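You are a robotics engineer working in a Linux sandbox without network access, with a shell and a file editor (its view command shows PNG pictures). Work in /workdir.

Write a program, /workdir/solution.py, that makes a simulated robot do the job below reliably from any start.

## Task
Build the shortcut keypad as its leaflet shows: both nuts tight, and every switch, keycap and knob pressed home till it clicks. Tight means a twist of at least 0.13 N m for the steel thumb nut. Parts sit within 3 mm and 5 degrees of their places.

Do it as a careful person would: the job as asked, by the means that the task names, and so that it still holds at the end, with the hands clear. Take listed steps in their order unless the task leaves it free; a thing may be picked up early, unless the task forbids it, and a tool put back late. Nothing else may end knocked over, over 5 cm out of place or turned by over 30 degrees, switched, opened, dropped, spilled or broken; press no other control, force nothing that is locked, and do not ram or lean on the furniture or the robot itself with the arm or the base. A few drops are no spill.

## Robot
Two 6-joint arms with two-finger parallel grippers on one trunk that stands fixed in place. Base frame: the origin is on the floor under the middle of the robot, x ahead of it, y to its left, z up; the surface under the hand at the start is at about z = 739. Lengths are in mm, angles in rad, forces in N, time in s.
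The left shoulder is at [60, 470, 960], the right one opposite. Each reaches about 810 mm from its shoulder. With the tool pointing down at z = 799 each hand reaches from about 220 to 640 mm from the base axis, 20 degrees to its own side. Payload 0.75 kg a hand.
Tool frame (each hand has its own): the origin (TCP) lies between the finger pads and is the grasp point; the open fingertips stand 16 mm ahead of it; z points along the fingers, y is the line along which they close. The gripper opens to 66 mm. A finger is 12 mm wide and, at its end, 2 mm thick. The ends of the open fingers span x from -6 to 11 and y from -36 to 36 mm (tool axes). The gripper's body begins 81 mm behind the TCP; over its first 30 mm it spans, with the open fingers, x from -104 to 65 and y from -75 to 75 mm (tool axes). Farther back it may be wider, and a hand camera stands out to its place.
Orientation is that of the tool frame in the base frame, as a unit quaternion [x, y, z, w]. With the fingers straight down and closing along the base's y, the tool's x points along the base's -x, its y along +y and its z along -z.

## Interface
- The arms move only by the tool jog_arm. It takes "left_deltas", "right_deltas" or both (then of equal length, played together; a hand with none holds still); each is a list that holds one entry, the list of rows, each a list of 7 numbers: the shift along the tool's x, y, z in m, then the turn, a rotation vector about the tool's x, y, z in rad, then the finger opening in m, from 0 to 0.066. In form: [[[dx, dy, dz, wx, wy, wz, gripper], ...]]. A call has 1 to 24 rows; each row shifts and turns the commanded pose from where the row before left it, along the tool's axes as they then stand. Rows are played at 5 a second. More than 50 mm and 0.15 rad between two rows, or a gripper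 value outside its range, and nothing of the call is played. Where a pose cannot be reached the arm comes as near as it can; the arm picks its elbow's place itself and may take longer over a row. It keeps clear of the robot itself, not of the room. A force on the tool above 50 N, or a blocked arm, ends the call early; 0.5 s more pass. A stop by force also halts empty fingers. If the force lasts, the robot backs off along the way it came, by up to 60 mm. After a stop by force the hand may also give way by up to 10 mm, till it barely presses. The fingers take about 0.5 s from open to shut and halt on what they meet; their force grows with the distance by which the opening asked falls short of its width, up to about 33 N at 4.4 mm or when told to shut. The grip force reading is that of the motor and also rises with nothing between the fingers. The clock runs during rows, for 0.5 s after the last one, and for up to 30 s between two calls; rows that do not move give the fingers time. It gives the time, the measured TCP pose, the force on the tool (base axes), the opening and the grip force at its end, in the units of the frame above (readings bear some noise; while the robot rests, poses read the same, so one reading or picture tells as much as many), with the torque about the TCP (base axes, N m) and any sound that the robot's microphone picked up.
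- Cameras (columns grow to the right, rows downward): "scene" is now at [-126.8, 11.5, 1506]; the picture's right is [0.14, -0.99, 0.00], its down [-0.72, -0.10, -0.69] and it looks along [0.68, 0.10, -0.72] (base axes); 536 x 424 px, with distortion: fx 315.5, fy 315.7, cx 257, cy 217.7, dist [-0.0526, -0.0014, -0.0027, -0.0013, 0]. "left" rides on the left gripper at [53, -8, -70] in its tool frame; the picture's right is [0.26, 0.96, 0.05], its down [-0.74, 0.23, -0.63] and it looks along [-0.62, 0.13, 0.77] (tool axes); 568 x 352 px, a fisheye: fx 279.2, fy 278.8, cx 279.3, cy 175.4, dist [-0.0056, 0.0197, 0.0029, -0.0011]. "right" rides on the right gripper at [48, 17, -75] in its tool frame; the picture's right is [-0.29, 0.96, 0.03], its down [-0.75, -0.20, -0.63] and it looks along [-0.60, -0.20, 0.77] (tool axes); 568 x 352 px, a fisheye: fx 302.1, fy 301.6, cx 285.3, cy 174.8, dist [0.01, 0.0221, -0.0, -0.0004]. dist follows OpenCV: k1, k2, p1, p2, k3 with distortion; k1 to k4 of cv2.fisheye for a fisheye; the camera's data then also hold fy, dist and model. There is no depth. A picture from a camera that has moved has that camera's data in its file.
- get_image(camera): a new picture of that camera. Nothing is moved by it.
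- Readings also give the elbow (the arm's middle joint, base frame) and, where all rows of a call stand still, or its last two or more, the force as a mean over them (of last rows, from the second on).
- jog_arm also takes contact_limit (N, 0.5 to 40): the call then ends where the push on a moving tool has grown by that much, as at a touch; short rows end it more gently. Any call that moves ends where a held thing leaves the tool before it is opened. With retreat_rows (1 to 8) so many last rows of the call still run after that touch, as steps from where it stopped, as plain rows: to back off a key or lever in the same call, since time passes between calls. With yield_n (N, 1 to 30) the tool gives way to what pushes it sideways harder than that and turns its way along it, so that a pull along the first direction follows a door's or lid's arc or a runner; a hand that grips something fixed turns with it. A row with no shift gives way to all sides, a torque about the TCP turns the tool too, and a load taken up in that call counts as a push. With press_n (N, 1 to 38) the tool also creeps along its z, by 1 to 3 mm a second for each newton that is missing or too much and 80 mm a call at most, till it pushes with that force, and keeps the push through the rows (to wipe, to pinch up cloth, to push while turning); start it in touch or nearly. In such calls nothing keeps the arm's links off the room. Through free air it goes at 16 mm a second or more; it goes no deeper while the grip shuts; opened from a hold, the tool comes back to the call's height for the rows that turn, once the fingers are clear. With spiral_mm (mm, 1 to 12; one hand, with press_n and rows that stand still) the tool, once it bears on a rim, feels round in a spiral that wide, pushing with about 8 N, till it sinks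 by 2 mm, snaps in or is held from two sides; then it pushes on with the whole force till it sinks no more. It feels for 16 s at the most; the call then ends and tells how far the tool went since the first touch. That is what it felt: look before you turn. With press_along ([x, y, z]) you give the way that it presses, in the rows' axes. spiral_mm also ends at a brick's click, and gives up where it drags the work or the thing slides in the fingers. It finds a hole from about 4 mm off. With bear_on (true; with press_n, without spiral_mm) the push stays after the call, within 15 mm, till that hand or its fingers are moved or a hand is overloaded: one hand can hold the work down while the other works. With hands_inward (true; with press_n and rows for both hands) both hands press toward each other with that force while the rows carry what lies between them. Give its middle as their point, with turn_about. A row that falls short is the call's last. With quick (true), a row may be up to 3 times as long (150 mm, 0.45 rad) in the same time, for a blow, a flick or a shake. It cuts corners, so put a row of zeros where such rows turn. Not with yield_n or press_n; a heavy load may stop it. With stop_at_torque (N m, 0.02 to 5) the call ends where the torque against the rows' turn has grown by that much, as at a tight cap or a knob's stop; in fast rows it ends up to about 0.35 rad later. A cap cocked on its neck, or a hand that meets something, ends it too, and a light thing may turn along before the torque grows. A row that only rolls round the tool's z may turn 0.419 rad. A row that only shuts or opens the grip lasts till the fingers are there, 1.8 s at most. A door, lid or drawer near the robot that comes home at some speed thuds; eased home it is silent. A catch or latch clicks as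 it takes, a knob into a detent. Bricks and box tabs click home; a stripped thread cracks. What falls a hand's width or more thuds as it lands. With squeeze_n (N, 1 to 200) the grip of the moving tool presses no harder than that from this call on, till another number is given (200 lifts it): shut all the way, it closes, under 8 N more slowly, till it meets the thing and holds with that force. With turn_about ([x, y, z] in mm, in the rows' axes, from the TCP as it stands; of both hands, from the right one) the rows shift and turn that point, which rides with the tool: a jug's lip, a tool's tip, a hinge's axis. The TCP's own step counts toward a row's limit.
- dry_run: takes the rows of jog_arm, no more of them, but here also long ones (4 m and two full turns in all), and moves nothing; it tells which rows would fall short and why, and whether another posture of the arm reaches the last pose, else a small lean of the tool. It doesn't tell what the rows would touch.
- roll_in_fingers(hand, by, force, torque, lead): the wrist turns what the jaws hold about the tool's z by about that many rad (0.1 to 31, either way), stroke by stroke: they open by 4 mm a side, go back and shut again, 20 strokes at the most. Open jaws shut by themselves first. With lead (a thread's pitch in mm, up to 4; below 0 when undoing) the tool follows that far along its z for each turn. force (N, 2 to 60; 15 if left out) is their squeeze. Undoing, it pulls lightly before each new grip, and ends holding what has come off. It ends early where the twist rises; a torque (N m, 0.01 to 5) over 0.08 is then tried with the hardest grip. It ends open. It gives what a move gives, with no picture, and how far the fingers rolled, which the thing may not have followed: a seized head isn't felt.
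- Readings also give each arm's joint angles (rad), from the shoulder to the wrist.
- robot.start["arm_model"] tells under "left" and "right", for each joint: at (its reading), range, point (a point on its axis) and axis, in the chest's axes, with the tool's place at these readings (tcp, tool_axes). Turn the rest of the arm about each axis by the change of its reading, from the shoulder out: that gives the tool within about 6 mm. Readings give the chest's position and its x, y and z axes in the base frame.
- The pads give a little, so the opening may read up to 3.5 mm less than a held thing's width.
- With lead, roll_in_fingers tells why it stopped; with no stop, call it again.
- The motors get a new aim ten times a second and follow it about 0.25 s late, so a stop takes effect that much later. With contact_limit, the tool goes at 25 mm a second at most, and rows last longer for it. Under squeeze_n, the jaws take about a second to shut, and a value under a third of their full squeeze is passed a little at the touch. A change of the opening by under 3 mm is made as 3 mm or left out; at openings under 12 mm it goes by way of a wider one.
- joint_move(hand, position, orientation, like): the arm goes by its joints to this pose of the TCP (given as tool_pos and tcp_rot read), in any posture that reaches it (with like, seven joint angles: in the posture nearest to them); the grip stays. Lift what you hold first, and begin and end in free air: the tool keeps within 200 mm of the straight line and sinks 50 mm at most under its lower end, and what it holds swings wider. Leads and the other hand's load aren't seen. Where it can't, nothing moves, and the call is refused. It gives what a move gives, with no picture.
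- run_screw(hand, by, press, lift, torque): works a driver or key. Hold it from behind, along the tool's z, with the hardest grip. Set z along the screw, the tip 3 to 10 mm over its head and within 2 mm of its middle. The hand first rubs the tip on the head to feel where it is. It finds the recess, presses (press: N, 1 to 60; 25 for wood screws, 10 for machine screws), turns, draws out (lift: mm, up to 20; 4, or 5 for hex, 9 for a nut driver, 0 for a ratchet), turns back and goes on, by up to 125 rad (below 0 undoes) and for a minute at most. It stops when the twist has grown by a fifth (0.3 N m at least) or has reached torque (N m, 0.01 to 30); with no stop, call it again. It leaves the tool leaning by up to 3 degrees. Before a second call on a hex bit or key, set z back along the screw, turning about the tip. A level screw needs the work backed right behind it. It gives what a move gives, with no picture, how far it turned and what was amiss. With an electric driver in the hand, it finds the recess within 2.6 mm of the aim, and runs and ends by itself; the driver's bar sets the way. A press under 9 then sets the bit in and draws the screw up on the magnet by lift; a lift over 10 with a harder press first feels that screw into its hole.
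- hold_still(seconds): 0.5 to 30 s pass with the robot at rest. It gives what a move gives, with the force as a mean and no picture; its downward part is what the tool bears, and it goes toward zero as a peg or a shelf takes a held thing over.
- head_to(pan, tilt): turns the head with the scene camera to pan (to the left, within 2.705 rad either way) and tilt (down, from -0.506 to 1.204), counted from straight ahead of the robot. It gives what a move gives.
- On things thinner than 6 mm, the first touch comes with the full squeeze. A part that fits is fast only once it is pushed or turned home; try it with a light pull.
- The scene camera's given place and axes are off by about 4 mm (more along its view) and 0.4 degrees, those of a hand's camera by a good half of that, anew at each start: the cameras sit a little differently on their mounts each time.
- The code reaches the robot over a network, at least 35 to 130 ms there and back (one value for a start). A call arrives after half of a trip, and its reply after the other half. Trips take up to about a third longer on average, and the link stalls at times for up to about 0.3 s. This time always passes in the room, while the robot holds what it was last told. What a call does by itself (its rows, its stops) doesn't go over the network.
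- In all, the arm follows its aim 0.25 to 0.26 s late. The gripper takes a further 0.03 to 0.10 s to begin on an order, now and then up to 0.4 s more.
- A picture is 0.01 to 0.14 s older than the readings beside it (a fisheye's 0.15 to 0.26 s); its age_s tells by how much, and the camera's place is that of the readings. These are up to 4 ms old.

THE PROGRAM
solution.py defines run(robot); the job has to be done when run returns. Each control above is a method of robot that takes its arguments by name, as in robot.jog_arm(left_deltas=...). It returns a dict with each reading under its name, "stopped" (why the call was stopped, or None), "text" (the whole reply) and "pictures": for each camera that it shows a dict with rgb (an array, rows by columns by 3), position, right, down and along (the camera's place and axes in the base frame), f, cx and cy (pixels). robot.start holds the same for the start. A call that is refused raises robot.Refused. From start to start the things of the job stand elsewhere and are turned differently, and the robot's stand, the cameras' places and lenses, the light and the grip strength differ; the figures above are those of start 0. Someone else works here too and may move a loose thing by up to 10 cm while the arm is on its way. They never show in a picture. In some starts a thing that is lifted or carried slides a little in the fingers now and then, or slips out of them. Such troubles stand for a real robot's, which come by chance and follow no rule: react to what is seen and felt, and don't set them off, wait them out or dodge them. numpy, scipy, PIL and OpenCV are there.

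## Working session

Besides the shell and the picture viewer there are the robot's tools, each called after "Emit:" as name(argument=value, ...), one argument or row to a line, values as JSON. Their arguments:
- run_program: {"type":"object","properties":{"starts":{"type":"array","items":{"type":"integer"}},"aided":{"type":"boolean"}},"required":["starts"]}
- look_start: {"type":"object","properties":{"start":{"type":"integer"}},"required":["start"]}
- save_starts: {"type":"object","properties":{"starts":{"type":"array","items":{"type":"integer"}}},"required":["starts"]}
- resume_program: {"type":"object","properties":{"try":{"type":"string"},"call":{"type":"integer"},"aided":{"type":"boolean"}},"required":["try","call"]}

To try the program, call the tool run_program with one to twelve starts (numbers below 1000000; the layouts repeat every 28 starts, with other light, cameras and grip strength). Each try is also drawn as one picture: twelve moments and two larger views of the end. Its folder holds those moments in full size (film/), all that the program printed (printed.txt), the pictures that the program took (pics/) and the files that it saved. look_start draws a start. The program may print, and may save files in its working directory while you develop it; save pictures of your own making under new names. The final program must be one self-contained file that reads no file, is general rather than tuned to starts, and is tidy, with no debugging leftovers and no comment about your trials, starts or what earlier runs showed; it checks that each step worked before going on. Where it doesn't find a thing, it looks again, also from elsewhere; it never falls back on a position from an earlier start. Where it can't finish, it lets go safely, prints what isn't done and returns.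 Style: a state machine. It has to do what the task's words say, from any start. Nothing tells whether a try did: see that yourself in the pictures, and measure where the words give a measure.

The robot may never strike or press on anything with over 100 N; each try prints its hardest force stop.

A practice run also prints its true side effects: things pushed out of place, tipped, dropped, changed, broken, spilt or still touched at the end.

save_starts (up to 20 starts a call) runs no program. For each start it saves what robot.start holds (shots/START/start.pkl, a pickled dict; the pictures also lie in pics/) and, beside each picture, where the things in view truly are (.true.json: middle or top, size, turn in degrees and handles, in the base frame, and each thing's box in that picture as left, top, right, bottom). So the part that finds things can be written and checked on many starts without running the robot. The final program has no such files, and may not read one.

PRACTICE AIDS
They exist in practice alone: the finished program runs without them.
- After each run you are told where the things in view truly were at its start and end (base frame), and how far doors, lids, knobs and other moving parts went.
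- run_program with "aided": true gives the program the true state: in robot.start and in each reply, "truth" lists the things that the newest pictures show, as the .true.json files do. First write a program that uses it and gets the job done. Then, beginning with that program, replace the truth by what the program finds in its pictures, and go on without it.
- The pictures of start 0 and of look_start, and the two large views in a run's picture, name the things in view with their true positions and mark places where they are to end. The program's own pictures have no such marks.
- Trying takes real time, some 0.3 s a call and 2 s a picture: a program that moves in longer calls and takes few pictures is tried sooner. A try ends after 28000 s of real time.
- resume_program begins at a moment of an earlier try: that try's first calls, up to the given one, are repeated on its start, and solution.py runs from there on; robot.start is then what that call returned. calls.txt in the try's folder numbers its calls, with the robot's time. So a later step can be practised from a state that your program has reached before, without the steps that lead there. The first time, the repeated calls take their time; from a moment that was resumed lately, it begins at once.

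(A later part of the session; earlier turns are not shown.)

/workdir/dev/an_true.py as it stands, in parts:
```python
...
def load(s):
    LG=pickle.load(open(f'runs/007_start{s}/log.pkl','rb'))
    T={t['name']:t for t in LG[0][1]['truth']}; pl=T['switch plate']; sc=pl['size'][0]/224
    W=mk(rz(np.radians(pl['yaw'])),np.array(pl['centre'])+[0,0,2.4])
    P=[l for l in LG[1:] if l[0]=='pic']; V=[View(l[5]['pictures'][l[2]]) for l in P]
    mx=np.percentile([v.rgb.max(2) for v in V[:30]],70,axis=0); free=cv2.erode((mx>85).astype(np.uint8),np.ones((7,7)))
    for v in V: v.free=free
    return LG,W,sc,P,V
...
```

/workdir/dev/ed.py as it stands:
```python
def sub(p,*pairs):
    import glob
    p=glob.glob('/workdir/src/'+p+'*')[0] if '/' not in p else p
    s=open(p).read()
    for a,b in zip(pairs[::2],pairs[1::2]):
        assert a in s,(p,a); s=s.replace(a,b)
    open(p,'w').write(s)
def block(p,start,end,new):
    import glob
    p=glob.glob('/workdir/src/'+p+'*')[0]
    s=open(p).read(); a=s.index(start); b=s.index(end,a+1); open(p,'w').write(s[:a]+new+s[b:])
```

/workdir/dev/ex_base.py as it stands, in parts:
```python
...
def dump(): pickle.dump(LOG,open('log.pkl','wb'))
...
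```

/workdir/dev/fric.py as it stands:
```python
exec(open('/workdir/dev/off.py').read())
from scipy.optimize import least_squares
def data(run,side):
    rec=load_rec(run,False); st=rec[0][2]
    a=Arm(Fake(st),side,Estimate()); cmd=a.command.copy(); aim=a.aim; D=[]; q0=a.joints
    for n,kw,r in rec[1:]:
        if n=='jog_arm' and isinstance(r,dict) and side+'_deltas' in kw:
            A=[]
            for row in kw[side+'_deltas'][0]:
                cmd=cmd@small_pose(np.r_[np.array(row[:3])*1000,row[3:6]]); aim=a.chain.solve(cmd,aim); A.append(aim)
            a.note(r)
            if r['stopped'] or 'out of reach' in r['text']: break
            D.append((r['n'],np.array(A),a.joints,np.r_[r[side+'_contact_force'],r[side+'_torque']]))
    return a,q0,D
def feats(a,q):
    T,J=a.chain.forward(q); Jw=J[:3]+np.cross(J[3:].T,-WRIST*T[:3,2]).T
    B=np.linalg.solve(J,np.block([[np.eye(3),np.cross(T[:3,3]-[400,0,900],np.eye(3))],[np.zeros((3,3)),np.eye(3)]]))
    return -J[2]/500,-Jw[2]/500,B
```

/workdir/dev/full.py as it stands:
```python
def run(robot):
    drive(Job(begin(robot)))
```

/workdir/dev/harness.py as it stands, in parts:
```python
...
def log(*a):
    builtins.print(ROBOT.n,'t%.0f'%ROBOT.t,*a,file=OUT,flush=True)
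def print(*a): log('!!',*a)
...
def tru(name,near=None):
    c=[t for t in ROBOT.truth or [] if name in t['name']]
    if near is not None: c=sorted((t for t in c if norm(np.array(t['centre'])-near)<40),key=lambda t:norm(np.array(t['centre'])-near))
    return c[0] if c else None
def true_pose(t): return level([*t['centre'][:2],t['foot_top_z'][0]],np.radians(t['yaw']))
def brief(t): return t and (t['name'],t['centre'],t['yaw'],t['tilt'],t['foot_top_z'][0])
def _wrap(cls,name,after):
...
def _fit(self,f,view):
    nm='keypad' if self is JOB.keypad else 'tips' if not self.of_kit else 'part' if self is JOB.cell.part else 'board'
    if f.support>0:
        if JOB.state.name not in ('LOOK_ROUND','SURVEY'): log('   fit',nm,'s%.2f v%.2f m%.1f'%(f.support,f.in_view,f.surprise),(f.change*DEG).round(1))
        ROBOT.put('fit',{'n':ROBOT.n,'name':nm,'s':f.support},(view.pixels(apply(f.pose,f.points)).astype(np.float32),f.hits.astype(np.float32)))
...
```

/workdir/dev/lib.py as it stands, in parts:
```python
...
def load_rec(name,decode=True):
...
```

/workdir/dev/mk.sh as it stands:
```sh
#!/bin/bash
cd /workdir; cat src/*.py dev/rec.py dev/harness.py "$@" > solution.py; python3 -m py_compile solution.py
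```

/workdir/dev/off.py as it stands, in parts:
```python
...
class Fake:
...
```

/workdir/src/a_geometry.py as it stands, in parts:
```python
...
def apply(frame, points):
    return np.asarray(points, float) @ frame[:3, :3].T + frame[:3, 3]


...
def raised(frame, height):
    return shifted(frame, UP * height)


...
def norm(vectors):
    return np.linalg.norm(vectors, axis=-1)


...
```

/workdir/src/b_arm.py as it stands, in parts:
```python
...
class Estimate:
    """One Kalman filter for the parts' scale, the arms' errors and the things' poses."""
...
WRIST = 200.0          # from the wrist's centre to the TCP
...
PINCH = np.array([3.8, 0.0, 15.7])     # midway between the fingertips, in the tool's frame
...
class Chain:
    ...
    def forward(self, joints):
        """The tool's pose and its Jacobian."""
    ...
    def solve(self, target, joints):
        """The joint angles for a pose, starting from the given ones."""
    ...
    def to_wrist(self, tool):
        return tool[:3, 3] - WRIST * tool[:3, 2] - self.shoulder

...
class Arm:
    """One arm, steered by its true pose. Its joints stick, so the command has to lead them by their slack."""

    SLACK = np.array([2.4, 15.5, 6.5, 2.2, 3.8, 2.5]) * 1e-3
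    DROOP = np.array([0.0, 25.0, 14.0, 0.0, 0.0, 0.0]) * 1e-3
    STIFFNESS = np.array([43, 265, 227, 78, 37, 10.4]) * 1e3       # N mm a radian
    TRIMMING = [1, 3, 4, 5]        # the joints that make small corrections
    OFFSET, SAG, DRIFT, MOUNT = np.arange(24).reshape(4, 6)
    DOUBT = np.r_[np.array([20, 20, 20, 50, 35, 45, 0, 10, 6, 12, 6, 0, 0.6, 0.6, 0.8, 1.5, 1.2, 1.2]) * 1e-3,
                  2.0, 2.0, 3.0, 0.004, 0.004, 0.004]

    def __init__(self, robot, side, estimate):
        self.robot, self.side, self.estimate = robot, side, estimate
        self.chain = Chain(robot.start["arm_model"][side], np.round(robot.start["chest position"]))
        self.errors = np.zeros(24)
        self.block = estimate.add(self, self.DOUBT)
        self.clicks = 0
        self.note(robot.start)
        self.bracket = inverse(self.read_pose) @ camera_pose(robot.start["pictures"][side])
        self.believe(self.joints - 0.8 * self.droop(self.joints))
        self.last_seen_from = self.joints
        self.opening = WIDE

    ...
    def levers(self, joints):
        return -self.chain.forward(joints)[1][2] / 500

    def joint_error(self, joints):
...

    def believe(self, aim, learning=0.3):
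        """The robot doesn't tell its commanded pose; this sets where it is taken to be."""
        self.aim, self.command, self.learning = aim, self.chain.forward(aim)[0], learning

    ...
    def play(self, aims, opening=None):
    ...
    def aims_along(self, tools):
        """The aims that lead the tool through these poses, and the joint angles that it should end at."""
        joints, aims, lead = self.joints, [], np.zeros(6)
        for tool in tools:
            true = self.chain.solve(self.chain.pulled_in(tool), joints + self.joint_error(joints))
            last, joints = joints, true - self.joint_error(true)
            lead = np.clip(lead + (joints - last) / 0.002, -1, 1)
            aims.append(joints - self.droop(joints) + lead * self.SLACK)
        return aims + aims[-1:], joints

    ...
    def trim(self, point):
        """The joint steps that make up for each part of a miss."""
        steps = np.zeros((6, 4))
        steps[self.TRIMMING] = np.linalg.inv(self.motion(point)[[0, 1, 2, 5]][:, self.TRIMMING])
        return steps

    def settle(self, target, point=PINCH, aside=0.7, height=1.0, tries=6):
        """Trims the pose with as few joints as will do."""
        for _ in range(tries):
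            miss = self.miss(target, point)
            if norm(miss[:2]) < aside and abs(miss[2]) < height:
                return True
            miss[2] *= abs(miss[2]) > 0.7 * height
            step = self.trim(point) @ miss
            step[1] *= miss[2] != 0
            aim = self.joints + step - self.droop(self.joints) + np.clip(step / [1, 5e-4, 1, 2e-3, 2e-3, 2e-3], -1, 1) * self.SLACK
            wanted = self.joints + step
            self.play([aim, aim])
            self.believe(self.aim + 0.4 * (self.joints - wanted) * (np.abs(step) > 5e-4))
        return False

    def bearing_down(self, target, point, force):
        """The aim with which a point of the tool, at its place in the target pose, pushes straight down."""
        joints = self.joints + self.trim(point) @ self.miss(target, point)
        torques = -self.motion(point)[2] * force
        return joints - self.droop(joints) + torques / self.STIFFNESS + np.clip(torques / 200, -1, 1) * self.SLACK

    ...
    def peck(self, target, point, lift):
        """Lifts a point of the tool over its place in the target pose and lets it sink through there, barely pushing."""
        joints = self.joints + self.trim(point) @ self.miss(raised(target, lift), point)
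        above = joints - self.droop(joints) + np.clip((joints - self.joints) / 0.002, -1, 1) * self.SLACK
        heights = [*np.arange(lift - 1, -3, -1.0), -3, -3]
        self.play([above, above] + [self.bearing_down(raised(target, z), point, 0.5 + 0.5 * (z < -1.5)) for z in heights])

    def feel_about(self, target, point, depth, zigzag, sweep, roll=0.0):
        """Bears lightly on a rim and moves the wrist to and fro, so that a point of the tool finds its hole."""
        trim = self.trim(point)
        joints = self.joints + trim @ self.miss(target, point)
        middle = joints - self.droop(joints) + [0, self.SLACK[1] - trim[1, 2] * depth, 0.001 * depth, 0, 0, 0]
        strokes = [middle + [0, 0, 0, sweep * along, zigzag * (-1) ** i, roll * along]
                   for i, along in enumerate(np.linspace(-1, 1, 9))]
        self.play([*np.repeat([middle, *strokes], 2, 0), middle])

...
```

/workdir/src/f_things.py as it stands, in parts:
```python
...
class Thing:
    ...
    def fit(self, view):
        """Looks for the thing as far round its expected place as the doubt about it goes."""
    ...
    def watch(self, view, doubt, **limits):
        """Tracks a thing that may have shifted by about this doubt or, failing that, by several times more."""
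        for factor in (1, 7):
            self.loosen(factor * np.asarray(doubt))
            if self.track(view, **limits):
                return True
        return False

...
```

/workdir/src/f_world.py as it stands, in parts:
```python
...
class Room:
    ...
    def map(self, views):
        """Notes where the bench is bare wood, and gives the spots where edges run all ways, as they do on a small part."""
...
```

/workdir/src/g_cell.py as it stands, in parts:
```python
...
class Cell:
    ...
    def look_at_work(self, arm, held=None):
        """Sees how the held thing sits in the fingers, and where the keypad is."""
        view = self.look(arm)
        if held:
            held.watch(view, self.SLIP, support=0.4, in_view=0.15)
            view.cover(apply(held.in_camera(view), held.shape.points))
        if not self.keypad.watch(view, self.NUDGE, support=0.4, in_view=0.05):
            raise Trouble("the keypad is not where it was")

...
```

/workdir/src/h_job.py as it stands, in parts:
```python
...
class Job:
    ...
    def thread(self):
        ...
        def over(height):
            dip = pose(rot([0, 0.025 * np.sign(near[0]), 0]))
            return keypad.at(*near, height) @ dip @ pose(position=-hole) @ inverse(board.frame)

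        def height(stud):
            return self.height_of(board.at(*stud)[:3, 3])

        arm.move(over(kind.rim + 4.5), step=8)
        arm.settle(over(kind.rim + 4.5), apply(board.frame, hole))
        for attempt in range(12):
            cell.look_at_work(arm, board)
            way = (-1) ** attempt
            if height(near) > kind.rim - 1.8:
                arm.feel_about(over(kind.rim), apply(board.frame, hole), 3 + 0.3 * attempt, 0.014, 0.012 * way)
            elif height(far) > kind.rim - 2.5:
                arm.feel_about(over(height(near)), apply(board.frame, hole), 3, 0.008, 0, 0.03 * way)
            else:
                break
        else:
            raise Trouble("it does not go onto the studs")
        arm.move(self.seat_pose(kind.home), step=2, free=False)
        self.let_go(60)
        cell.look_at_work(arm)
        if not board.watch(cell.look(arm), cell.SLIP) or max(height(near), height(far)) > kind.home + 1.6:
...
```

```bash
cd /workdir && cat > tmp/b.py <<'E'
exec(open('/workdir/dev/fric.py').read())
for run,lo,upto,side in (('039_start29',96,124,'left'),('039_start31',96,123,'left'),('039_start32',126,150,'right')):
    a,q0,D=data(run,side); print(run)
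    for d0,d in zip(D,D[1:]):
        if lo<=d[0]<=upto:
            T,J=a.chain.forward(d[2]); e=d[2]-d[1][-1]
            print(d[0],'moved',((d[2]-d0[2])*1e3).round().astype(int),'lag',(e*1e3).round().astype(int),(J[:3]@e).round(1),'len %.0f'%norm(a.chain.to_wrist(T)),d[3][:3])
    print(d[2],a.levers(d[2]),a.chain.axes[[1,2,4]])
E
time python3 tmp/b.py
```

```text
039_start29
96 moved [-154  -25  479  168 -728 -618] lag [  4   1   2 -15   4  13] [-1.6  1.1 -1. ] len 352 [ 1.7 -0.5  2.9]
98 moved [ -3  64   8  34 -72 -38] lag [ 1  3  0 -8  1  6] [-0.7  0.8 -1.4] len 350 [ 0.4 -0.8  4.1]
100 moved [  0  58   7  25 -63 -25] lag [ -2   2   4 -11  -3  12] [-0.1  2.3 -1.5] len 348 [ 1.2 -0.8  2.7]
102 moved [ 1  0 -1  0  2 -5] lag [ -1   2   3 -10   0   7] [-0.5  2.2 -1.6] len 348 [-1.6  1.6  3.5]
103 moved [ -1 -68  -6 -33  77  34] lag [ 0 35 13 -7 -1  2] [ -8.2   7.8 -16.3] len 350 [-1.3  1.2 -7. ]
104 moved [   95   611 -1233   -64   640  -129] lag [-2 14  6 -8 11 10] [ -2.6   6.1 -11. ] len 571 [-10.5   9.3   1.2]
106 moved [ -42  126 -246   -4  100  -30] lag [ 2  6 23  0 -4  3] [ -4.9   3.2 -11.1] len 592 [-13.1  12.2   0.8]
108 moved [  0 -18 -12  -3  34   1] lag [  0  45  35  -4 -16  -5] [ -7.8   8.5 -39.5] len 592 [-0.7 -0.3 -5.5]
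111 moved [  50 -117  285   -8 -170   35] lag [-2 17  7 -3  3  4] [ -2.4   4.9 -12.7] len 569 [ 3.6 -4.5  1.2]
113 moved [ -45  136 -275    3  133  -41] lag [ 4 16  2 -5  8 -3] [ -4.4   1.9 -11.2] len 592 [-5.7  5.   1.2]
115 moved [  0 -15 -20  -1  35   7] lag [  0  53  19   1 -10  -5] [ -7.1   6.6 -39. ] len 593 [ 4.2 -4.6 -4.7]
118 moved [  44 -129  309   -6 -180   36] lag [-3 15 10 -4 -1  4] [ -1.7   5.4 -12.1] len 567 [ 4.8 -4.5  1.5]
120 moved [ -45  152 -301    5  153  -36] lag [  5  20  -2 -11   7   5] [ -3.9   1.9 -12.1] len 593 [-13.1  12.    0.2]
122 moved [ -1 -26  -3   1  29   4] lag [  0  46  32   0 -17  -4] [ -7.6   7.2 -38.8] len 593 [ 5.4 -5.7 -4.7]
[ 0.12 -0.16  2.3  -0.02  0.99  0.06] [ 0.    0.53  0.51  0.    0.   -0.  ] [[ 0.78  0.63  0.  ]
 [ 0.78  0.63  0.  ]
 [ 0.78  0.63 -0.  ]]
039_start31
96 moved [  31  391 -166 -123 -156 -593] lag [-1  6  1  2  2 -2] [-1.   1.4 -2.6] len 442 [ 1.6 -1.   3.1]
98 moved [ -1  49   4  -5 -51   9] lag [ 0  7  0  2  5 -1] [-1.8  1.4 -2.8] len 441 [-0.1 -0.3  3.7]
100 moved [  1  50  -1  -6 -50  10] lag [ 2  9 -2  1  4  3] [-1.8  1.2 -3.4] len 441 [ 2.2 -1.7  5.1]
102 moved [ 0  0  0  0  0 -2] lag [ 2  9 -1  0  4  1] [-1.9  1.1 -3.3] len 441 [ 2.  -0.8  6.2]
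103 moved [ -2 -48   3   8  58 -14] lag [ 0 46 11  0 -2  0] [ -8.2   9.5 -20.8] len 441 [ 0.6  0.3 -5.4]
104 moved [ -17  273 -704  185  178 2163] lag [ 4 16  7 -4  6  2] [ -4.7   3.1 -11.1] len 557 [-9.5 10.8  0.3]
105 moved [  -7  277 -468   62   87  819] lag [ 1 11 18 -2 -2  0] [ -3.8   4.1 -12.7] len 597 [ 4.3 -5.6  0.9]
107 moved [ 47 -47 153   3 -85  54] lag [-1 57  6 -5 -2 -1] [ -6.4  10.  -37. ] len 588 [ 13.9 -16.4  -5.2]
109 moved [  0 -45 -24  -3  72   5] lag [ 1 51 18  2 -7 -4] [ -7.6   7.8 -37.3] len 589 [ 12.  -15.6  -3.1]
112 moved [ -47   92 -128    2   17  -37] lag [ 4 12 17 -7 -4  8] [ -4.3   3.1 -12.9] len 597 [ 2.4 -3.9  2.5]
114 moved [ 44 -48 156   3 -91  28] lag [-1 55 13 -5 -9  3] [ -6.1  10.5 -38.1] len 587 [ 13.3 -17.1  -4.7]
116 moved [  1 -39 -32  -4  83   6] lag [ 2 54 22  0 -6  0] [ -8.7   9.  -40.3] len 590 [-0.9  1.3 -6. ]
119 moved [ -51   94 -142    9   25  -50] lag [-1 18  4 -3  7  1] [ -2.7   4.5 -12.6] len 598 [-5.5  6.1  1.1]
121 moved [ 51 -47 154  -5 -90  42] lag [-2 61 -1  0  7  6] [ -6.9  10.4 -37.4] len 589 [ 13.7 -16.5  -4.7]
123 moved [  0 -42 -18  -2  72   6] lag [ 1 55 24  2 -5  0] [ -9.    9.9 -41.4] len 590 [-0.5  0.4 -5.2]
[ 0.15 -0.16  2.31 -0.1   0.99  0.09] [ 0.    0.53  0.5   0.03  0.   -0.  ] [[ 0.8  0.6  0. ]
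 [ 0.8  0.6  0. ]
 [ 0.8  0.6 -0. ]]
039_start32
126 moved [  1 -49  -7 -10  67  14] lag [ 0 47  5  3  5 -1] [ -7.7  -8.6 -19.2] len 402 [ 0.7  1.  -7.2]
127 moved [  -41   150  -489  -151   263 -2219] lag [ 2 12 10  2  4  7] [-4.9 -3.4 -8.7] len 500 [-8.1 -8.4 -0.8]
128 moved [  -15   178  -268   -55    50 -1078] lag [ 2 10  3  2 10 -3] [-4.1 -2.2 -6.5] len 541 [-2.8 -1.6  1.7]
130 moved [ -43   93 -159    2   41  -49] lag [ 3 13  8 -1  7  5] [ -5.1  -3.3 -10.3] len 561 [-11.6 -11.4   0.1]
132 moved [ -5  -3  54  15 -66 -11] lag [ 3 51  1 -3  7  3] [ -8.1  -7.  -29.6] len 555 [12.6 13.1 -2.9]
133 moved [ 0  0  0  2  5 -3] lag [ 0 54  5  0  8 -3] [ -8.9  -9.2 -32.6] len 555 [ 1.3  1.  -5.6]
134 moved [ 0  0 -1  3 -2  1] lag [ 0 57  5  4 12 -4] [-10.3  -9.3 -34.3] len 555 [ 2.2  2.6 -5.2]
135 moved [ 0  0  0 -8  0 10] lag [ 0 60  5 -2  9  5] [ -9.5  -9.9 -35.8] len 555 [ 2.4  2.3 -5.3]
136 moved [  0  -1  -3   5   2 -10] lag [ 0 61  2 -2 10  2] [ -9.1  -9.6 -35.9] len 555 [ 7.6  7.2 -5.5]
137 moved [ 0  0 -1  0  0  0] lag [ 0 62  5  3  6 -4] [ -9.8  -9.1 -37.1] len 555 [ 2.7  3.1 -5.9]
138 moved [ 0 -8  7 -1 -5  0] lag [ 0 56 12  4 -1 -5] [ -9.6  -9.  -35.7] len 554 [ 1.6  2.1 -4.4]
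140 moved [ 0  4  0  3 -3  7] lag [ 0 15  4  4  8 -2] [ -4.2  -3.5 -10.2] len 554 [1.7 1.7 1.8]
142 moved [ -2   0   9  -7 -17  -6] lag [-1 18  7 -2  1 -3] [ -3.1  -4.6 -12.5] len 553 [2.5 1.6 1. ]
144 moved [-2  0  7  6 -4  2] lag [-2 20  6  7  7  0] [ -4.8  -4.8 -13.3] len 553 [-0.1  0.8  0.1]
146 moved [-1  0  6 -1 -4 -8] lag [ 0 24  5 -4  8 -4] [ -4.4  -5.9 -15.1] len 552 [-1.6 -2.   0.2]
148 moved [ 0  0  4  2 -7  7] lag [ 0 23  6 -2  7  9] [ -4.8  -5.7 -15. ] len 551 [1.6 2.2 0.9]
150 moved [ -2  -1   2   7  -5 -11] lag [-1 21  3  2  8 -2] [ -4.2  -4.8 -13.2] len 551 [ -8.9 -10.    0. ]
[ 0.1  -0.16  2.32  0.02  0.99  0.18] [-0.    0.52  0.49 -0.01 -0.    0.  ] [[-0.49  0.87  0.  ]
 [-0.49  0.87  0.  ]
 [-0.49  0.87 -0.  ]]
real	0m1.142s
user	0m1.230s
sys	0m0.076s
```

```bash
cd /workdir && cat > tmp/b.py <<'E'
exec(open('/workdir/dev/fric.py').read())
ims=[]
for run in ('039_start29','039_start31','039_start32','039_start37'):
  for side in ('left','right'):
    a,q0,D=data(run,side); X=[];Y=[];TAU=[];L=[]
    for d in D:
        T,J=a.chain.forward(d[2]); tau=J.T@(d[3]*[1,1,1,1e3,1e3,1e3]); l,lw,B=feats(a,d[1][-1]); Ja=a.chain.forward(d[1][-1])[1]
        C=np.linalg.solve(Ja,np.diag([.5,.5,.5,.002,.002,.002])); C2=J.T*[.3,.3,.3,30,30,30]/Arm.STIFFNESS[:,None]; Wt=np.linalg.inv(np.linalg.cholesky(C@C.T+C2@C2.T+1e-6*np.eye(6)))
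        X.append(Wt@np.hstack([B*[1,1,1,1e-3,1e-3,1e-3],np.diag(tau/Arm.STIFFNESS),np.diag(l)[:,1:5]*1e-3,np.diag(lw)[:,1:3]*1e-3])); Y.append(Wt@(d[2]-d[1][-1])); TAU.append(tau); L.append(l)
    X=np.vstack(X);Y=np.hstack(Y); p=np.linalg.solve(X.T@X+np.eye(X.shape[1])/30**2,X.T@Y)
    print(run,side,len(D),(Y-X@p).reshape(-1,6).std(0).round(1),'W',p[:6].round(),'k',p[6:12],'droop',p[12:].round())
    TAU=np.array(TAU)/Arm.STIFFNESS*1e3; L=np.array(L); mv=np.diff([q0]+[d[2] for d in D],axis=0)
    o=[]
    for j in range(6):
        m=(np.abs(mv[:,j])>0.05)&(np.array([d[0] for d in D])<94); t=np.abs(TAU[m,j]); o.append('%.1f±%.1f'%(np.median(t),1.48*np.median(abs(t-np.median(t)))))
        if j in (1,2): o[-1]+=' (%s; +%.0f %.0f)'%(np.polyfit(L[m,j],t,1).round(),np.median(TAU[m&(TAU[:,j]>0),j]),np.median(TAU[m&(TAU[:,j]<0),j]))
    print('     ',o)
E
time python3 tmp/b.py
```

```text
039_start29 left 57 [0.8 5.4 6.  1.4 1.3 1. ] W [-2.  2. -5.  9.  6. -2.] k [ 0.22  1.79 -1.67  0.88  0.29  0.37] droop [ 29. -50.  23.  36. -10.  48.]
      ['5.0±5.4', '1.4±1.5 ([ 4. -2.]; +2 -1)', '12.0±3.3 ([17.  2.]; +14 -11)', '1.7±1.9', '49.0±21.3', '1.8±1.5']
039_start29 right 37 [0.7 3.5 2.5 0.6 0.9 0.7] W [-1. -0. -3. -3.  4.  0.] k [ 0.16 -3.3  -0.01  0.13  0.05 -0.01] droop [ 95. -10.  27.  22. -69.  19.]
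      ['8.5±6.8', '2.8±2.3 ([ 6. -2.]; +3 -2)', '13.4±3.0 ([26. -1.]; +14 -12)', '1.0±0.8', '44.8±24.4', '3.0±2.9']
039_start31 left 59 [0.8 6.1 7.  1.2 1.3 1.1] W [-1.  1. -2.  5.  4. -1.] k [ 0.07  1.39 -1.65  0.51  0.28  0.38] droop [ 71. -24.  35.  63. -48.  28.]
      ['4.1±3.4', '2.6±2.9 ([ 7. -4.]; +3 -1)', '13.0±4.4 ([25. -1.]; +16 -11)', '1.1±1.3', '53.4±29.6', '0.9±1.0']
039_start31 right 36 [0.9 4.  2.7 0.8 1.2 0.9] W [-1. -1.  0.  1. -1. -1.] k [ 0.05 -2.91  0.07  0.24  0.05  0.68] droop [ 71. -12.  22.  30. -36.  12.]
      ['3.4±4.4', '2.3±2.7 ([ 7. -2.]; +4 -2)', '14.8±3.8 ([20.  4.]; +17 -14)', '2.5±1.7', '61.6±19.5', '2.5±1.4']
039_start32 left 52 [0.8 5.8 4.6 1.3 1.  0.8] W [-1.  0. -1. -1.  2. -2.] k [ 0.15  0.62 -0.99  0.15  0.21  0.43] droop [ 58. -90.  36.  76. -38.  96.]
      ['7.1±5.0', '3.7±3.6 ([11. -6.]; +5 -1)', '16.2±4.9 ([11.  9.]; +18 -14)', '3.3±2.6', '62.9±27.1', '2.3±2.3']
039_start32 right 144 [0.4 6.1 4.4 1.2 1.5 0.9] W [-1. -1. -6. -8. 10. -1.] k [ 0.1   2.53 -1.34  0.5   0.29  0.44] droop [ 93. -31.  19.  70. -84.  40.]
      ['5.8±3.9', '1.5±1.6 ([ 3. -1.]; +2 -1)', '12.5±3.0 ([18.  3.]; +14 -11)', '1.0±0.9', '47.8±12.5', '1.6±1.9']
039_start37 left 117 [0.9 6.8 6.1 1.5 1.6 0.9] W [-2.  1. -6.  9.  7. -2.] k [ 0.14  1.9  -1.48  0.46  0.31  0.45] droop [ 59. -19.  14.  46. -45.  27.]
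      ['4.7±4.8', '2.2±2.0 ([ 6. -2.]; +2 -1)', '12.4±2.1 ([15.  5.]; +13 -12)', '1.7±0.7', '49.2±15.5', '2.1±1.6']
039_start37 right 47 [0.7 4.8 5.4 0.9 1.2 0.8] W [ 0.  1. -2. -1.  2. -3.] k [ 0.05 -0.66 -0.46  0.54  0.14 -0.09] droop [ 58. -14.  50.  17. -36.  24.]
      ['4.4±2.7', '2.5±2.0 ([ 9. -4.]; +4 -1)', '15.1±2.6 ([10. 10.]; +16 -14)', '2.2±1.3', '53.5±9.8', '2.4±2.6']
real	0m2.167s
user	0m2.248s
sys	0m0.096s
```

```bash
cd /workdir && cat > tmp/b.py <<'E'
exec(open('/workdir/dev/fric.py').read())
import sys
DATA=[]
for run,upto in (('039_start29',155),('039_start31',155),('039_start32',93),('039_start37',92))+tuple((f'038_start{s}',99) for s in range(29,41)):
  for side in ('left','right'):
    a,q0,D=data(run,side); D=[d for d in D if d[0]<=upto]; DATA.append((run,side,a,q0,D,[[feats(a,q) for q in d[1]] for d in D]))
pickle.dump([(r,s,q0,D,F,[a.chain.forward(d[2])[1] for d in D]) for r,s,a,q0,D,F in DATA],open('tmp/fr.pkl','wb'))
P=[]
for run,side,a,q0,D,F in DATA:
    Js=[a.chain.forward(d[2])[1] for d in D]
    Ws=[np.linalg.inv(np.linalg.cholesky((C:=np.linalg.solve(J,np.diag([.6,.6,.6,.002,.002,.002])))@C.T+1e-6*np.eye(6))) for J in Js]
    def sim(p):
        W,sl,dr,dw,ld=p[:6],p[6:12],p[12:18],p[18:24],p[24:30]; q=q0; R=[]
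        for d,f in zip(D,F):
            for aim,(l,lw,B) in zip(d[1],f):
                g=dr*l+dw*lw; c=aim+B@(W*[1,1,1,1e-3,1e-3,1e-3])+g*1e-3; s=np.abs(sl+ld*np.abs(l))*1e-3
                q=np.clip(q,c-s,c+s)
            R.append(d[2]-q); q=d[2]
        return np.array(R)
    p0=np.r_[np.zeros(6),2.4,9,6,2,3.8,2.5,0,15,8,20,20,0,0,10,5,0,0,0,0,10,0,0,0,0]
    r=least_squares(lambda p:np.r_[np.einsum('nij,nj->ni',Ws,sim(p)).ravel(),(p-p0)/np.r_[[20]*6,[10]*6,[20]*6,[10]*6,[5]*6]],p0,loss='soft_l1',max_nfev=15)
    p=r.x; P.append(p); E=np.einsum('nij,nj->ni',Js,sim(p))
    if run<'039' and side=='right': continue
    print(run,side,len(D),'rms',(E.std(0)*[1,1,1,1e3,1e3,1e3]).round(1),'slack',p[6:12].round(1),'droop',p[13:17].round(0),'dw',p[19:21].round(0),'ld',p[25:27].round(0),'s1 %.1f d1 %.1f'%(p[7]+p[25],p[13]+p[19]))
print(np.median(P,0).reshape(-1,6).round(1)); print(np.std(P,0).reshape(-1,6).round(1))
E
time python3 tmp/b.py
```

```text
039_start29 left 55 rms [0.8 0.9 1.9 3.2 3.1 2.4] slack [ 3.   6.9 12.8  1.4  2.3  2.6] droop [17.  1. 30. 17.] dw [13.  5.] ld [ 11. -16.] s1 17.8 d1 30.0
039_start29 right 36 rms [0.4 0.4 0.8 1.3 1.9 2.1] slack [2.7 6.7 5.4 1.2 4.2 2.7] droop [12.  2. 29.  8.] dw [15.  4.] ld [13.  3.] s1 19.3 d1 27.5
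039_start31 left 56 rms [1.1 0.8 1.1 2.7 2.4 3. ] slack [2.3 7.4 6.6 1.9 2.5 2. ] droop [12.  7. 26. 12.] dw [17.  2.] ld [13. -1.] s1 20.0 d1 28.8
039_start31 right 35 rms [0.8 1.1 0.7 1.8 1.8 2.1] slack [2.  9.5 8.6 0.8 4.8 3.5] droop [15.  7. 21.  7.] dw [11.  5.] ld [11.  2.] s1 20.1 d1 26.7
039_start32 left 27 rms [0.8 0.8 0.9 2.1 2.8 2.5] slack [2.4 8.1 7.5 1.1 3.3 2.7] droop [12. -4. 29. 28.] dw [15. 17.] ld [12. -1.] s1 20.0 d1 26.7
039_start32 right 21 rms [1.  0.6 0.9 1.8 2.8 2.5] slack [2.2 3.9 2.9 1.3 2.5 2.8] droop [11.  1. 19. 16.] dw [13.  9.] ld [18.  8.] s1 21.6 d1 23.8
039_start37 left 26 rms [1.5 1.2 1.6 2.3 2.7 2.7] slack [2.7 9.1 6.6 0.3 4.2 2.8] droop [ 6.  4. 40. 12.] dw [20. 10.] ld [12.  2.] s1 21.2 d1 26.2
039_start37 right 21 rms [0.8 1.2 1.1 2.5 3.1 2.1] slack [ 2.4  8.1  6.8  2.  -1.5  1.2] droop [15. -2. 36.  9.] dw [12.  6.] ld [12. -2.] s1 19.9 d1 27.8
038_start29 left 24 rms [0.6 0.7 0.7 2.6 2.  2. ] slack [3.8 6.4 4.8 2.  3.2 1.2] droop [13. -1. 34. 13.] dw [14. 12.] ld [13.  3.] s1 19.6 d1 27.1
038_start30 left 22 rms [0.4 0.5 0.6 2.2 2.1 2.4] slack [ 2.5  8.3  6.4 -0.7  4.8  3.1] droop [12.  1. 23.  9.] dw [15. 11.] ld [12.  1.] s1 20.3 d1 27.6
038_start31 left 24 rms [1.2 1.1 0.9 2.2 2.3 2.6] slack [2.8 7.9 6.6 0.2 2.3 2.7] droop [11.  1. 39. 28.] dw [17.  5.] ld [11. -1.] s1 19.4 d1 27.6
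038_start32 left 24 rms [0.6 0.7 0.8 2.1 2.5 2.5] slack [2.7 8.  6.2 1.3 4.7 1.9] droop [10.  2. 25. 19.] dw [19. 10.] ld [13.  5.] s1 21.2 d1 28.6
038_start33 left 27 rms [1.1 1.  1.2 2.3 2.2 2.3] slack [2.4 4.3 4.7 1.6 4.1 2.4] droop [ 7.  5. 15. 18.] dw [18.  4.] ld [16.  7.] s1 19.9 d1 25.4
038_start34 left 28 rms [0.4 0.5 0.5 2.  2.  1.6] slack [2.7 7.  5.9 1.9 2.5 2.6] droop [14.  5. 18.  7.] dw [13.  3.] ld [14.  5.] s1 21.4 d1 26.8
038_start35 left 24 rms [1.5 1.  0.8 2.  2.6 2.6] slack [ 3.4 10.1  8.3  1.2  3.4  2.4] droop [16.  5. 31.  2.] dw [11.  5.] ld [11. -0.] s1 20.6 d1 26.8
038_start36 left 27 rms [0.4 0.5 0.4 1.8 2.  2.2] slack [2.  5.3 6.6 1.  4.2 2.3] droop [12.  5. 34.  5.] dw [16.  5.] ld [13.  3.] s1 18.8 d1 27.4
038_start37 left 24 rms [1.  1.3 1.1 2.5 2.4 2.4] slack [2.8 0.2 3.9 1.5 2.3 2. ] droop [19. -7. 33. 16.] dw [10. 18.] ld [20.  3.] s1 20.6 d1 28.7
038_start38 left 24 rms [0.7 0.5 0.8 2.1 2.6 2.2] slack [ 2.2  8.4  5.4 -0.6  3.7  2.9] droop [10.  2. 35.  7.] dw [17. 11.] ld [14.  5.] s1 22.0 d1 27.1
038_start39 left 26 rms [0.9 0.9 0.8 2.2 3.2 3. ] slack [3.2 9.3 9.  1.7 2.9 2.9] droop [12.  6. 30.  7.] dw [13.  7.] ld [13.  1.] s1 22.4 d1 24.7
038_start40 left 27 rms [1.  0.9 1.  1.8 2.6 3.4] slack [2.4 6.2 6.6 1.1 3.7 2.6] droop [ 8. -0. 39. 12.] dw [19. 11.] ld [14.  3.] s1 20.6 d1 27.1
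[[-0.4  0.2 -0.8  0.7  0.7 -0.5]
 [ 2.6  7.3  6.6  1.2  3.7  2.5]
 [-0.  11.9  1.4 28.9 12.   0. ]
 [ 0.  14.9  7.3 -0.  -0.   0. ]
 [ 0.  13.   1.5  0.4 -0.3  0. ]]
[[0.4 0.6 0.8 2.  1.6 1. ]
 [0.5 2.  1.7 0.7 1.2 0.5]
 [0.  3.2 3.1 7.3 6.6 0. ]
 [0.  3.  3.8 0.  0.  0. ]
 [0.  2.  3.9 0.6 1.2 0. ]]
real	0m24.868s
user	0m26.801s
sys	0m0.172s
```

```bash
cd /workdir && cat > tmp/b.py <<'E'
exec(open('/workdir/dev/fric.py').read())
DATA=pickle.load(open('tmp/fr.pkl','rb'))
# pad rows to 24, stack calls
A=[];L=[];LW=[];BB=[];Q0=[];Q=[];JJ=[];I=[]
for i,(run,side,q0,D,F,Js) in enumerate(DATA):
    q=q0
    for d,f,J in zip(D,F,Js):
        ix=np.minimum(np.arange(24),len(f)-1); A.append(d[1][ix]); L.append([f[k][0] for k in ix]); LW.append([f[k][1] for k in ix]); BB.append([f[k][2] for k in ix]); Q0.append(q); q=d[2]; Q.append(q); JJ.append(J); I.append(i)
A,L,LW,BB,Q0,Q,JJ,I=map(np.array,(A,L,LW,BB,Q0,Q,JJ,I))
C=np.linalg.solve(JJ,np.diag([.6,.6,.6,.002,.002,.002])); Ws=np.linalg.inv(np.linalg.cholesky(C@C.transpose(0,2,1)+1e-6*np.eye(6)))
def sim(p):
    sl,dr,mu,com=p[:6],p[6:12],p[12],p[13]; W=p[14:].reshape(-1,6)[I]*[1,1,1,1e-3,1e-3,1e-3]
    g=dr*(com*L+(1-com)*LW)*1e-3; c=A+np.einsum('nkij,nj->nki',BB,W)+g; s=sl*1e-3+mu*abs(g); q=Q0
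    for k in range(24): q=np.clip(q,c[:,k]-s[:,k],c[:,k]+s[:,k])
    return Q-q
p0=np.r_[2.6,7.3,4,1.2,3,2.5,0,27,9,60,27,0,.48,.45,np.zeros(6*len(DATA))]
r=least_squares(lambda p:np.r_[np.einsum('nij,nj->ni',Ws,sim(p)).ravel(),(p-p0)/20],p0,loss='soft_l1',max_nfev=12); p=r.x
E=np.einsum('nij,nj->ni',JJ,sim(p)); print(p[:14],(E.std(0)*[1,1,1,1e3,1e3,1e3]).round(2),np.percentile(abs(E[:,2]),[50,90,99]),p[14:].reshape(-1,6).mean(0),p[14:].reshape(-1,6).std(0))
o=[]
for i,(run,side,q0,D,F,Js) in enumerate(DATA):
    st=load_rec(run,False)[0][2]; a=Arm(Fake(st),side,Estimate()); l,lw,B=feats(a,a.aim); aim=a.aim+B@(p[14:].reshape(-1,6)[i]*[1,1,1,1e-3,1e-3,1e-3])
    o.append(np.r_[(q0-aim)*1e3,(p[6:12]*(p[13]*l+(1-p[13])*lw))[1:3]])
print(np.array(o)[::3].round(0)); print(np.mean(o,0),np.std(o,0))
E
time python3 tmp/b.py
```

```text
[ 2.59  5.12  4.23  1.11  3.12  2.41 -0.   27.64  9.71 75.25 41.4   0.16  0.56  0.26] [0.96 0.94 1.25 2.5  2.78 2.59] [0.57 1.63 4.87] [-0.34  0.07 -0.58  0.29  0.78 -0.3 ] [0.33 0.56 0.47 1.88 1.28 1.08]
[[-2. 16.  6.  3. -1. -2. 23.  6.]
 [ 1. 19.  3. -1.  2.  0. 23.  6.]
 [-1. 17.  5.  1.  0. -0. 24.  6.]
 [-0. 19.  4.  0.  0.  0. 25.  6.]
 [-1. 19.  6. -1. -1. -2. 26.  6.]
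 [ 2. 14.  5. -2. -1.  0. 19.  6.]
 [-1. 20.  5.  1. -0. -1. 27.  6.]
 [ 1. 17.  3. -2.  3.  2. 22.  6.]
 [-1. 18.  5.  2. -1. -1. 24.  6.]
 [-1. 17.  4.  2.  1.  0. 22.  6.]
 [-1. 20.  2.  1.  0. -1. 25.  6.]]
[-0.3  17.51  5.1   0.38 -0.28 -0.5  23.86  5.8 ] [0.91 2.57 2.18 1.14 1.75 1.2  2.24 0.05]
real	0m4.907s
user	0m6.767s
sys	0m0.165s
```

```bash
cd /workdir && grep -c "0.56" src/b_arm.py; python3 - <<'E'
exec(open('dev/ed.py').read())
sub('b_arm','''    SLACK = np.array([2.4, 15.5, 6.5, 2.2, 3.8, 2.5]) * 1e-3
    DROOP = np.array([0.0, 25.0, 14.0, 0.0, 0.0, 0.0]) * 1e-3
''','''    SLACK = np.array([2.6, 5.1, 4.2, 1.3, 3.1, 2.4]) * 1e-3
    DROOP = np.array([0.0, 27.6, 9.7, 75.0, 41.0, 0.0]) * 1e-3
''',
'0, 10, 6, 12, 6, 0, 0.6','0, 10, 6, 45, 22, 0, 0.6',
'self.joints - 0.8 * self.droop(self.joints)','self.joints - 0.75 * self.droop(self.joints)',
'''        return -self.chain.forward(joints)[1][2] / 500
''','''        """How much the hand's weight bears on each joint."""
        tool, motion = self.chain.forward(joints)
        return -(motion[2] - 0.74 * WRIST * np.cross(motion[3:].T, tool[:3, 2])[:, 2]) / 500
''',
'''    def believe(self, aim, learning=0.3):''','''    def aim_for(self, joints, lead):
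        """The aim that draws the joints to these angles; lead is 1 or -1 for a joint that has to move that way."""
        droop = self.droop(joints)
        return joints - droop + np.clip(lead, -1, 1) * (self.SLACK + 0.56 * np.abs(droop))

    def believe(self, aim, learning=0.2):''',
'aims.append(joints - self.droop(joints) + lead * self.SLACK)','aims.append(self.aim_for(joints, lead))',
'''            aim = self.joints + step - self.droop(self.joints) + np.clip(step / [1, 5e-4, 1, 2e-3, 2e-3, 2e-3], -1, 1) * self.SLACK
            wanted = self.joints + step
            self.play([aim, aim])
            self.believe(self.aim + 0.4 *''','''            wanted = self.joints + step
            self.play([self.aim_for(wanted, step / [1, 5e-4, 1, 2e-3, 2e-3, 2e-3])] * 2)
            self.believe(self.aim + 0.3 *''',
'return joints - self.droop(joints) + torques / self.STIFFNESS + np.clip(torques / 200, -1, 1) * self.SLACK','return self.aim_for(joints, torques / 200) + torques / self.STIFFNESS',
'above = joints - self.droop(joints) + np.clip((joints - self.joints) / 0.002, -1, 1) * self.SLACK','above = self.aim_for(joints, (joints - self.joints) / 0.002)',
'middle = joints - self.droop(joints) + [0, self.SLACK[1] - trim[1, 2] * depth, 0.001 * depth, 0, 0, 0]','middle = self.aim_for(joints, np.eye(6)[1]) + [0, -trim[1, 2] * depth, 0.001 * depth, 0, 0, 0]')
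sub('g_cell','''        if not self.keypad.watch(view, self.NUDGE, support=0.4, in_view=0.05):
''','''        if self.keypad.fit(view).in_view > 0.1 and not self.keypad.watch(view, self.NUDGE, support=0.4, in_view=0.05):
''')
sub('h_job','''                arm.feel_about(over(height(near)), apply(board.frame, hole), 3, 0.008, 0, 0.03 * way)''',
'''                arm.feel_about(raised(arm.tool, kind.rim - height(far)), PINCH, 2, 0.004, 0, 0.035 * way)''','0.025 * np.sign','0.022 * np.sign')
sub('dev/harness.py',"if JOB.state.name not in ('LOOK_ROUND','SURVEY'): log('   fit'","if JOB.state.name not in ('LOOK_ROUND','SURVEY') and (f.support<0.5 or f.surprise>2.5): log('   fit'",
"return t and (t['name'],t['centre'],t['yaw'],t['tilt'],t['foot_top_z'][0])","return t and '| %s %d %d z%d yaw%d tilt%d'%(t['name'][:9],*t['centre'][:2],t['foot_top_z'][0]-(tru('keypad base') or t)['foot_top_z'][0],t['yaw'],t['tilt'])")
E
dev/mk.sh dev/full.py
```

```text
0
```

Emit:
run_program(
  starts=[29,31,32,37],
  aided=true,
)

```text
start 29: the program ran to its end; ended at 433 s after 294 calls; force stops 0; side effects: none; picture: runs/040_start29/film.png
truly, at the start (base frame, mm): keypad base middle [494.0, -1.0, 752.0], turned -85.0 degrees; keypad circuit board middle [346.0, 177.0, 757.0], turned -64.0 degrees; switch plate middle [314.0, -191.0, 749.0], turned 76.0 degrees; steel thumb nut middle [465.0, -174.0, 742.0], turned 56.0 degrees; steel thumb nut middle [572.0, 221.0, 742.0], turned -149.0 degrees; green key switch middle [416.0, 35.0, 746.0], turned 60.0 degrees; orange key switch middle [461.0, 257.0, 752.0], turned 134.0 degrees; yellow key switch middle [394.0, -56.0, 746.0], turned 91.0 degrees; red key switch middle [448.0, 192.0, 752.0],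 turned 60.0 degrees; pink key switch middle [591.0, 260.0, 746.0], turned 177.0 degrees; blue key switch middle [492.0, 200.0, 752.0], turned 117.0 degrees; white key switch middle [524.0, 286.0, 746.0], turned 114.0 degrees; green keycap middle [400.0, -214.0, 742.0], turned 123.0 degrees; orange keycap middle [565.0, 89.0, 742.0], turned 62.0 degrees; yellow keycap middle [434.0, -232.0, 742.0], turned 84.0 degrees; red keycap middle [569.0, -257.0, 742.0], turned -85.0 degrees
truly, at the end (base frame, mm): keypad base middle [481.0, 1.0, 752.0], turned -85.0 degrees; keypad circuit board middle [482.0, 2.0, 766.0], turned -85.0 degrees; switch plate middle [314.0, -191.0, 749.0], turned 76.0 degrees; steel thumb nut middle [465.0, -174.0, 742.0], turned 56.0 degrees; green key switch middle [416.0, 35.0, 746.0], turned 60.0 degrees; yellow key switch middle [394.0, -56.0, 746.0], turned 91.0 degrees; green keycap middle [400.0, -214.0, 742.0], turned 123.0 degrees; orange keycap middle [565.0, 89.0, 742.0], turned 62.0 degrees; yellow keycap middle [434.0, -232.0, 742.0], turned 84.0 degrees; red keycap middle [569.0, -257.0, 742.0], turned -85.0 degrees; pink keycap middle [419.0, -95.0, 742.0], turned -84.0 degrees; blue keycap middle [571.0, 47.0, 742.0], turned -154.0 degrees; white keycap middle [390.0, -349.0, 742.0], turned -166.0 degrees; black knob middle [261.0, 185.0, 745.0], turned -148.0 degrees; green shorts middle [379.0, 501.0, 768.0], its own corners (two of the hem, then the upper outer ends) [[334.0, 531.0, 738.0], [368.0, 420.0, 738.0], [414.0, 460.0, 741.0], [433.0, 495.0, 738.0]], the middle of its top edge [489.0, 482.0, 757.0], 23% lying open; power lead middle [427.0, -452.0, 739.0]

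start 31: the program ran to its end; ended at 382 s after 273 calls; force stops 0; side effects: none; picture: runs/040_start31/film.png
truly, at the start (base frame, mm): keypad base middle [469.0, -45.0, 740.0], turned 96.0 degrees; keypad circuit board middle [330.0, 227.0, 745.0], turned -82.0 degrees; switch plate middle [315.0, -3.0, 738.0], turned 90.0 degrees; steel thumb nut middle [266.0, 269.0, 730.0], turned 94.0 degrees; steel thumb nut middle [555.0, -6.0, 730.0], turned 0.0 degrees; blue key switch middle [282.0, 371.0, 734.0], turned 10.0 degrees; orange key switch middle [498.0, 132.0, 734.0], turned -144.0 degrees; yellow key switch middle [417.0, 172.0, 734.0], turned -31.0 degrees; green key switch middle [275.0, 136.0, 734.0], turned 149.0 degrees; pink key switch middle [383.0, 294.0, 734.0], turned 92.0 degrees; red key switch middle [625.0, 341.0, 734.0], turned -56.0 degrees; white key switch middle [508.0, 275.0, 740.0], turned -118.0 degrees; blue keycap middle [451.0, -220.0, 730.0], turned 46.0 degrees; orange keycap middle [430.0, 117.0, 730.0], turned -164.0 degrees; yellow keycap middle [298.0, -139.0, 730.0], turned 127.0 degrees; green keycap middle [356.0, -183.0, 730.0], turned -122.0 degrees
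truly, at the end (base frame, mm): keypad base middle [466.0, -46.0, 740.0], turned 95.0 degrees; keypad circuit board middle [513.0, -42.0, 745.0], turned 95.0 degrees; switch plate middle [511.0, -42.0, 739.0], turned 95.0 degrees; steel thumb nut middle [266.0, 269.0, 730.0], turned 94.0 degrees; steel thumb nut middle [555.0, -6.0, 730.0], turned 0.0 degrees; blue key switch middle [282.0, 371.0, 734.0], turned 10.0 degrees; yellow key switch middle [417.0, 172.0, 734.0], turned -31.0 degrees; green key switch middle [275.0, 136.0, 734.0], turned 149.0 degrees; pink key switch middle [383.0, 294.0, 734.0], turned 92.0 degrees; blue keycap middle [451.0, -220.0, 730.0], turned 46.0 degrees; orange keycap middle [430.0, 117.0, 730.0], turned -164.0 degrees; yellow keycap middle [298.0, -139.0, 730.0], turned 127.0 degrees; green keycap middle [356.0, -183.0, 730.0], turned -122.0 degrees; red keycap middle [384.0, 13.0, 730.0], turned -48.0 degrees; white keycap middle [427.0, 217.0, 730.0], turned 12.0 degrees; black knob middle [497.0, -202.0, 733.0], turned -83.0 degrees

start 32: the program ran to its end; ended at 340 s after 221 calls; force stops 0; side effects: none; picture: runs/040_start32/film.png
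truly, at the start (base frame, mm): keypad base middle [475.0, -86.0, 752.0], turned -95.0 degrees; keypad circuit board middle [287.0, -186.0, 747.0], turned 77.0 degrees; switch plate middle [338.0, 82.0, 759.0], turned -93.0 degrees; steel thumb nut middle [473.0, -448.0, 742.0], turned 71.0 degrees; steel thumb nut middle [362.0, -318.0, 742.0], turned 114.0 degrees; blue key switch middle [543.0, -18.0, 746.0], turned 152.0 degrees; orange key switch middle [569.0, 216.0, 746.0], turned -75.0 degrees; yellow key switch middle [542.0, 44.0, 746.0], turned -130.0 degrees; green key switch middle [617.0, 163.0, 746.0], turned -44.0 degrees; pink key switch middle [435.0, 184.0, 752.0], turned 89.0 degrees; red key switch middle [555.0, 88.0, 746.0], turned 128.0 degrees; white key switch middle [281.0, 98.0, 746.0], turned -23.0 degrees; blue keycap middle [370.0, -84.0, 742.0], turned -64.0 degrees; orange keycap middle [539.0, -87.0, 742.0], turned 169.0 degrees; yellow keycap middle [382.0, -151.0, 742.0], turned -127.0 degrees; green keycap middle [402.0, -264.0, 742.0], turned 149.0 degrees
truly, at the end (base frame, mm): keypad base middle [444.0, -29.0, 752.0], turned -91.0 degrees; keypad circuit board middle [373.0, -27.0, 747.0], turned -90.0 degrees; switch plate middle [335.0, 82.0, 759.0], turned -97.0 degrees; steel thumb nut middle [473.0, -448.0, 742.0], turned 71.0 degrees; steel thumb nut middle [362.0, -318.0, 742.0], turned 114.0 degrees; blue key switch middle [543.0, -18.0, 746.0], turned 152.0 degrees; yellow key switch middle [542.0, 44.0, 746.0], turned -130.0 degrees; green key switch middle [617.0, 163.0, 746.0], turned -44.0 degrees; pink key switch middle [435.0, 184.0, 752.0], turned 89.0 degrees; red key switch middle [555.0, 88.0,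 746.0], turned 128.0 degrees; white key switch middle [281.0, 98.0, 746.0], turned -23.0 degrees; blue keycap middle [331.0, -76.0, 742.0], turned -175.0 degrees; orange keycap middle [539.0, -87.0, 742.0], turned 169.0 degrees; yellow keycap middle [382.0, -151.0, 742.0], turned -127.0 degrees; green keycap middle [402.0, -264.0, 742.0], turned 149.0 degrees; pink keycap middle [555.0, -353.0, 742.0], turned 91.0 degrees

start 37: the program ran to its end; ended at 358 s after 247 calls; force stops 0; side effects: none; picture: runs/040_start37/film.png
truly, at the start (base frame, mm): keypad base middle [474.0, 52.0, 751.0], turned 91.0 degrees; keypad circuit board middle [282.0, 250.0, 756.0], turned -92.0 degrees; switch plate middle [339.0, -83.0, 749.0], turned -73.0 degrees; steel thumb nut middle [371.0, 158.0, 742.0], turned 155.0 degrees; steel thumb nut middle [483.0, -131.0, 742.0], turned 83.0 degrees; blue key switch middle [418.0, 355.0, 752.0], turned -9.0 degrees; orange key switch middle [479.0, 200.0, 746.0], turned 19.0 degrees; yellow key switch middle [447.0, 198.0, 746.0], turned 23.0 degrees; green key switch middle [573.0, 353.0, 746.0], turned -147.0 degrees; pink key switch middle [291.0, 372.0, 746.0], turned -170.0 degrees; red key switch middle [390.0, 100.0, 746.0], turned -83.0 degrees; white key switch middle [352.0, 264.0, 746.0], turned -72.0 degrees; blue keycap middle [438.0, -112.0, 742.0], turned -113.0 degrees; orange keycap middle [337.0, -217.0, 742.0], turned 6.0 degrees; yellow keycap middle [408.0, 62.0, 742.0], turned -135.0 degrees; green keycap middle [542.0, 83.0, 742.0], turned 103.0 degrees
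truly, at the end (base frame, mm): keypad base middle [473.0, 47.0, 751.0], turned 90.0 degrees; keypad circuit board middle [526.0, 45.0, 755.0], turned 91.0 degrees; switch plate middle [339.0, -83.0, 749.0], turned -73.0 degrees; steel thumb nut middle [371.0, 158.0, 742.0], turned 155.0 degrees; steel thumb nut middle [483.0, -131.0, 742.0], turned 83.0 degrees; orange key switch middle [479.0, 200.0, 746.0], turned 19.0 degrees; yellow key switch middle [447.0, 198.0, 746.0], turned 23.0 degrees; green key switch middle [573.0, 353.0, 746.0], turned -147.0 degrees; pink key switch middle [291.0, 372.0, 746.0], turned -170.0 degrees; red key switch middle [390.0, 100.0, 746.0], turned -83.0 degrees; blue keycap middle [438.0, -112.0, 742.0], turned -113.0 degrees; orange keycap middle [337.0, -217.0, 742.0], turned 6.0 degrees; yellow keycap middle [408.0, 62.0, 742.0], turned -135.0 degrees; green keycap middle [560.0, 79.0, 742.0], turned 56.0 degrees; pink keycap middle [540.0, -142.0, 742.0], turned -77.0 degrees; red keycap middle [548.0, -174.0, 742.0], turned -79.0 degrees
```

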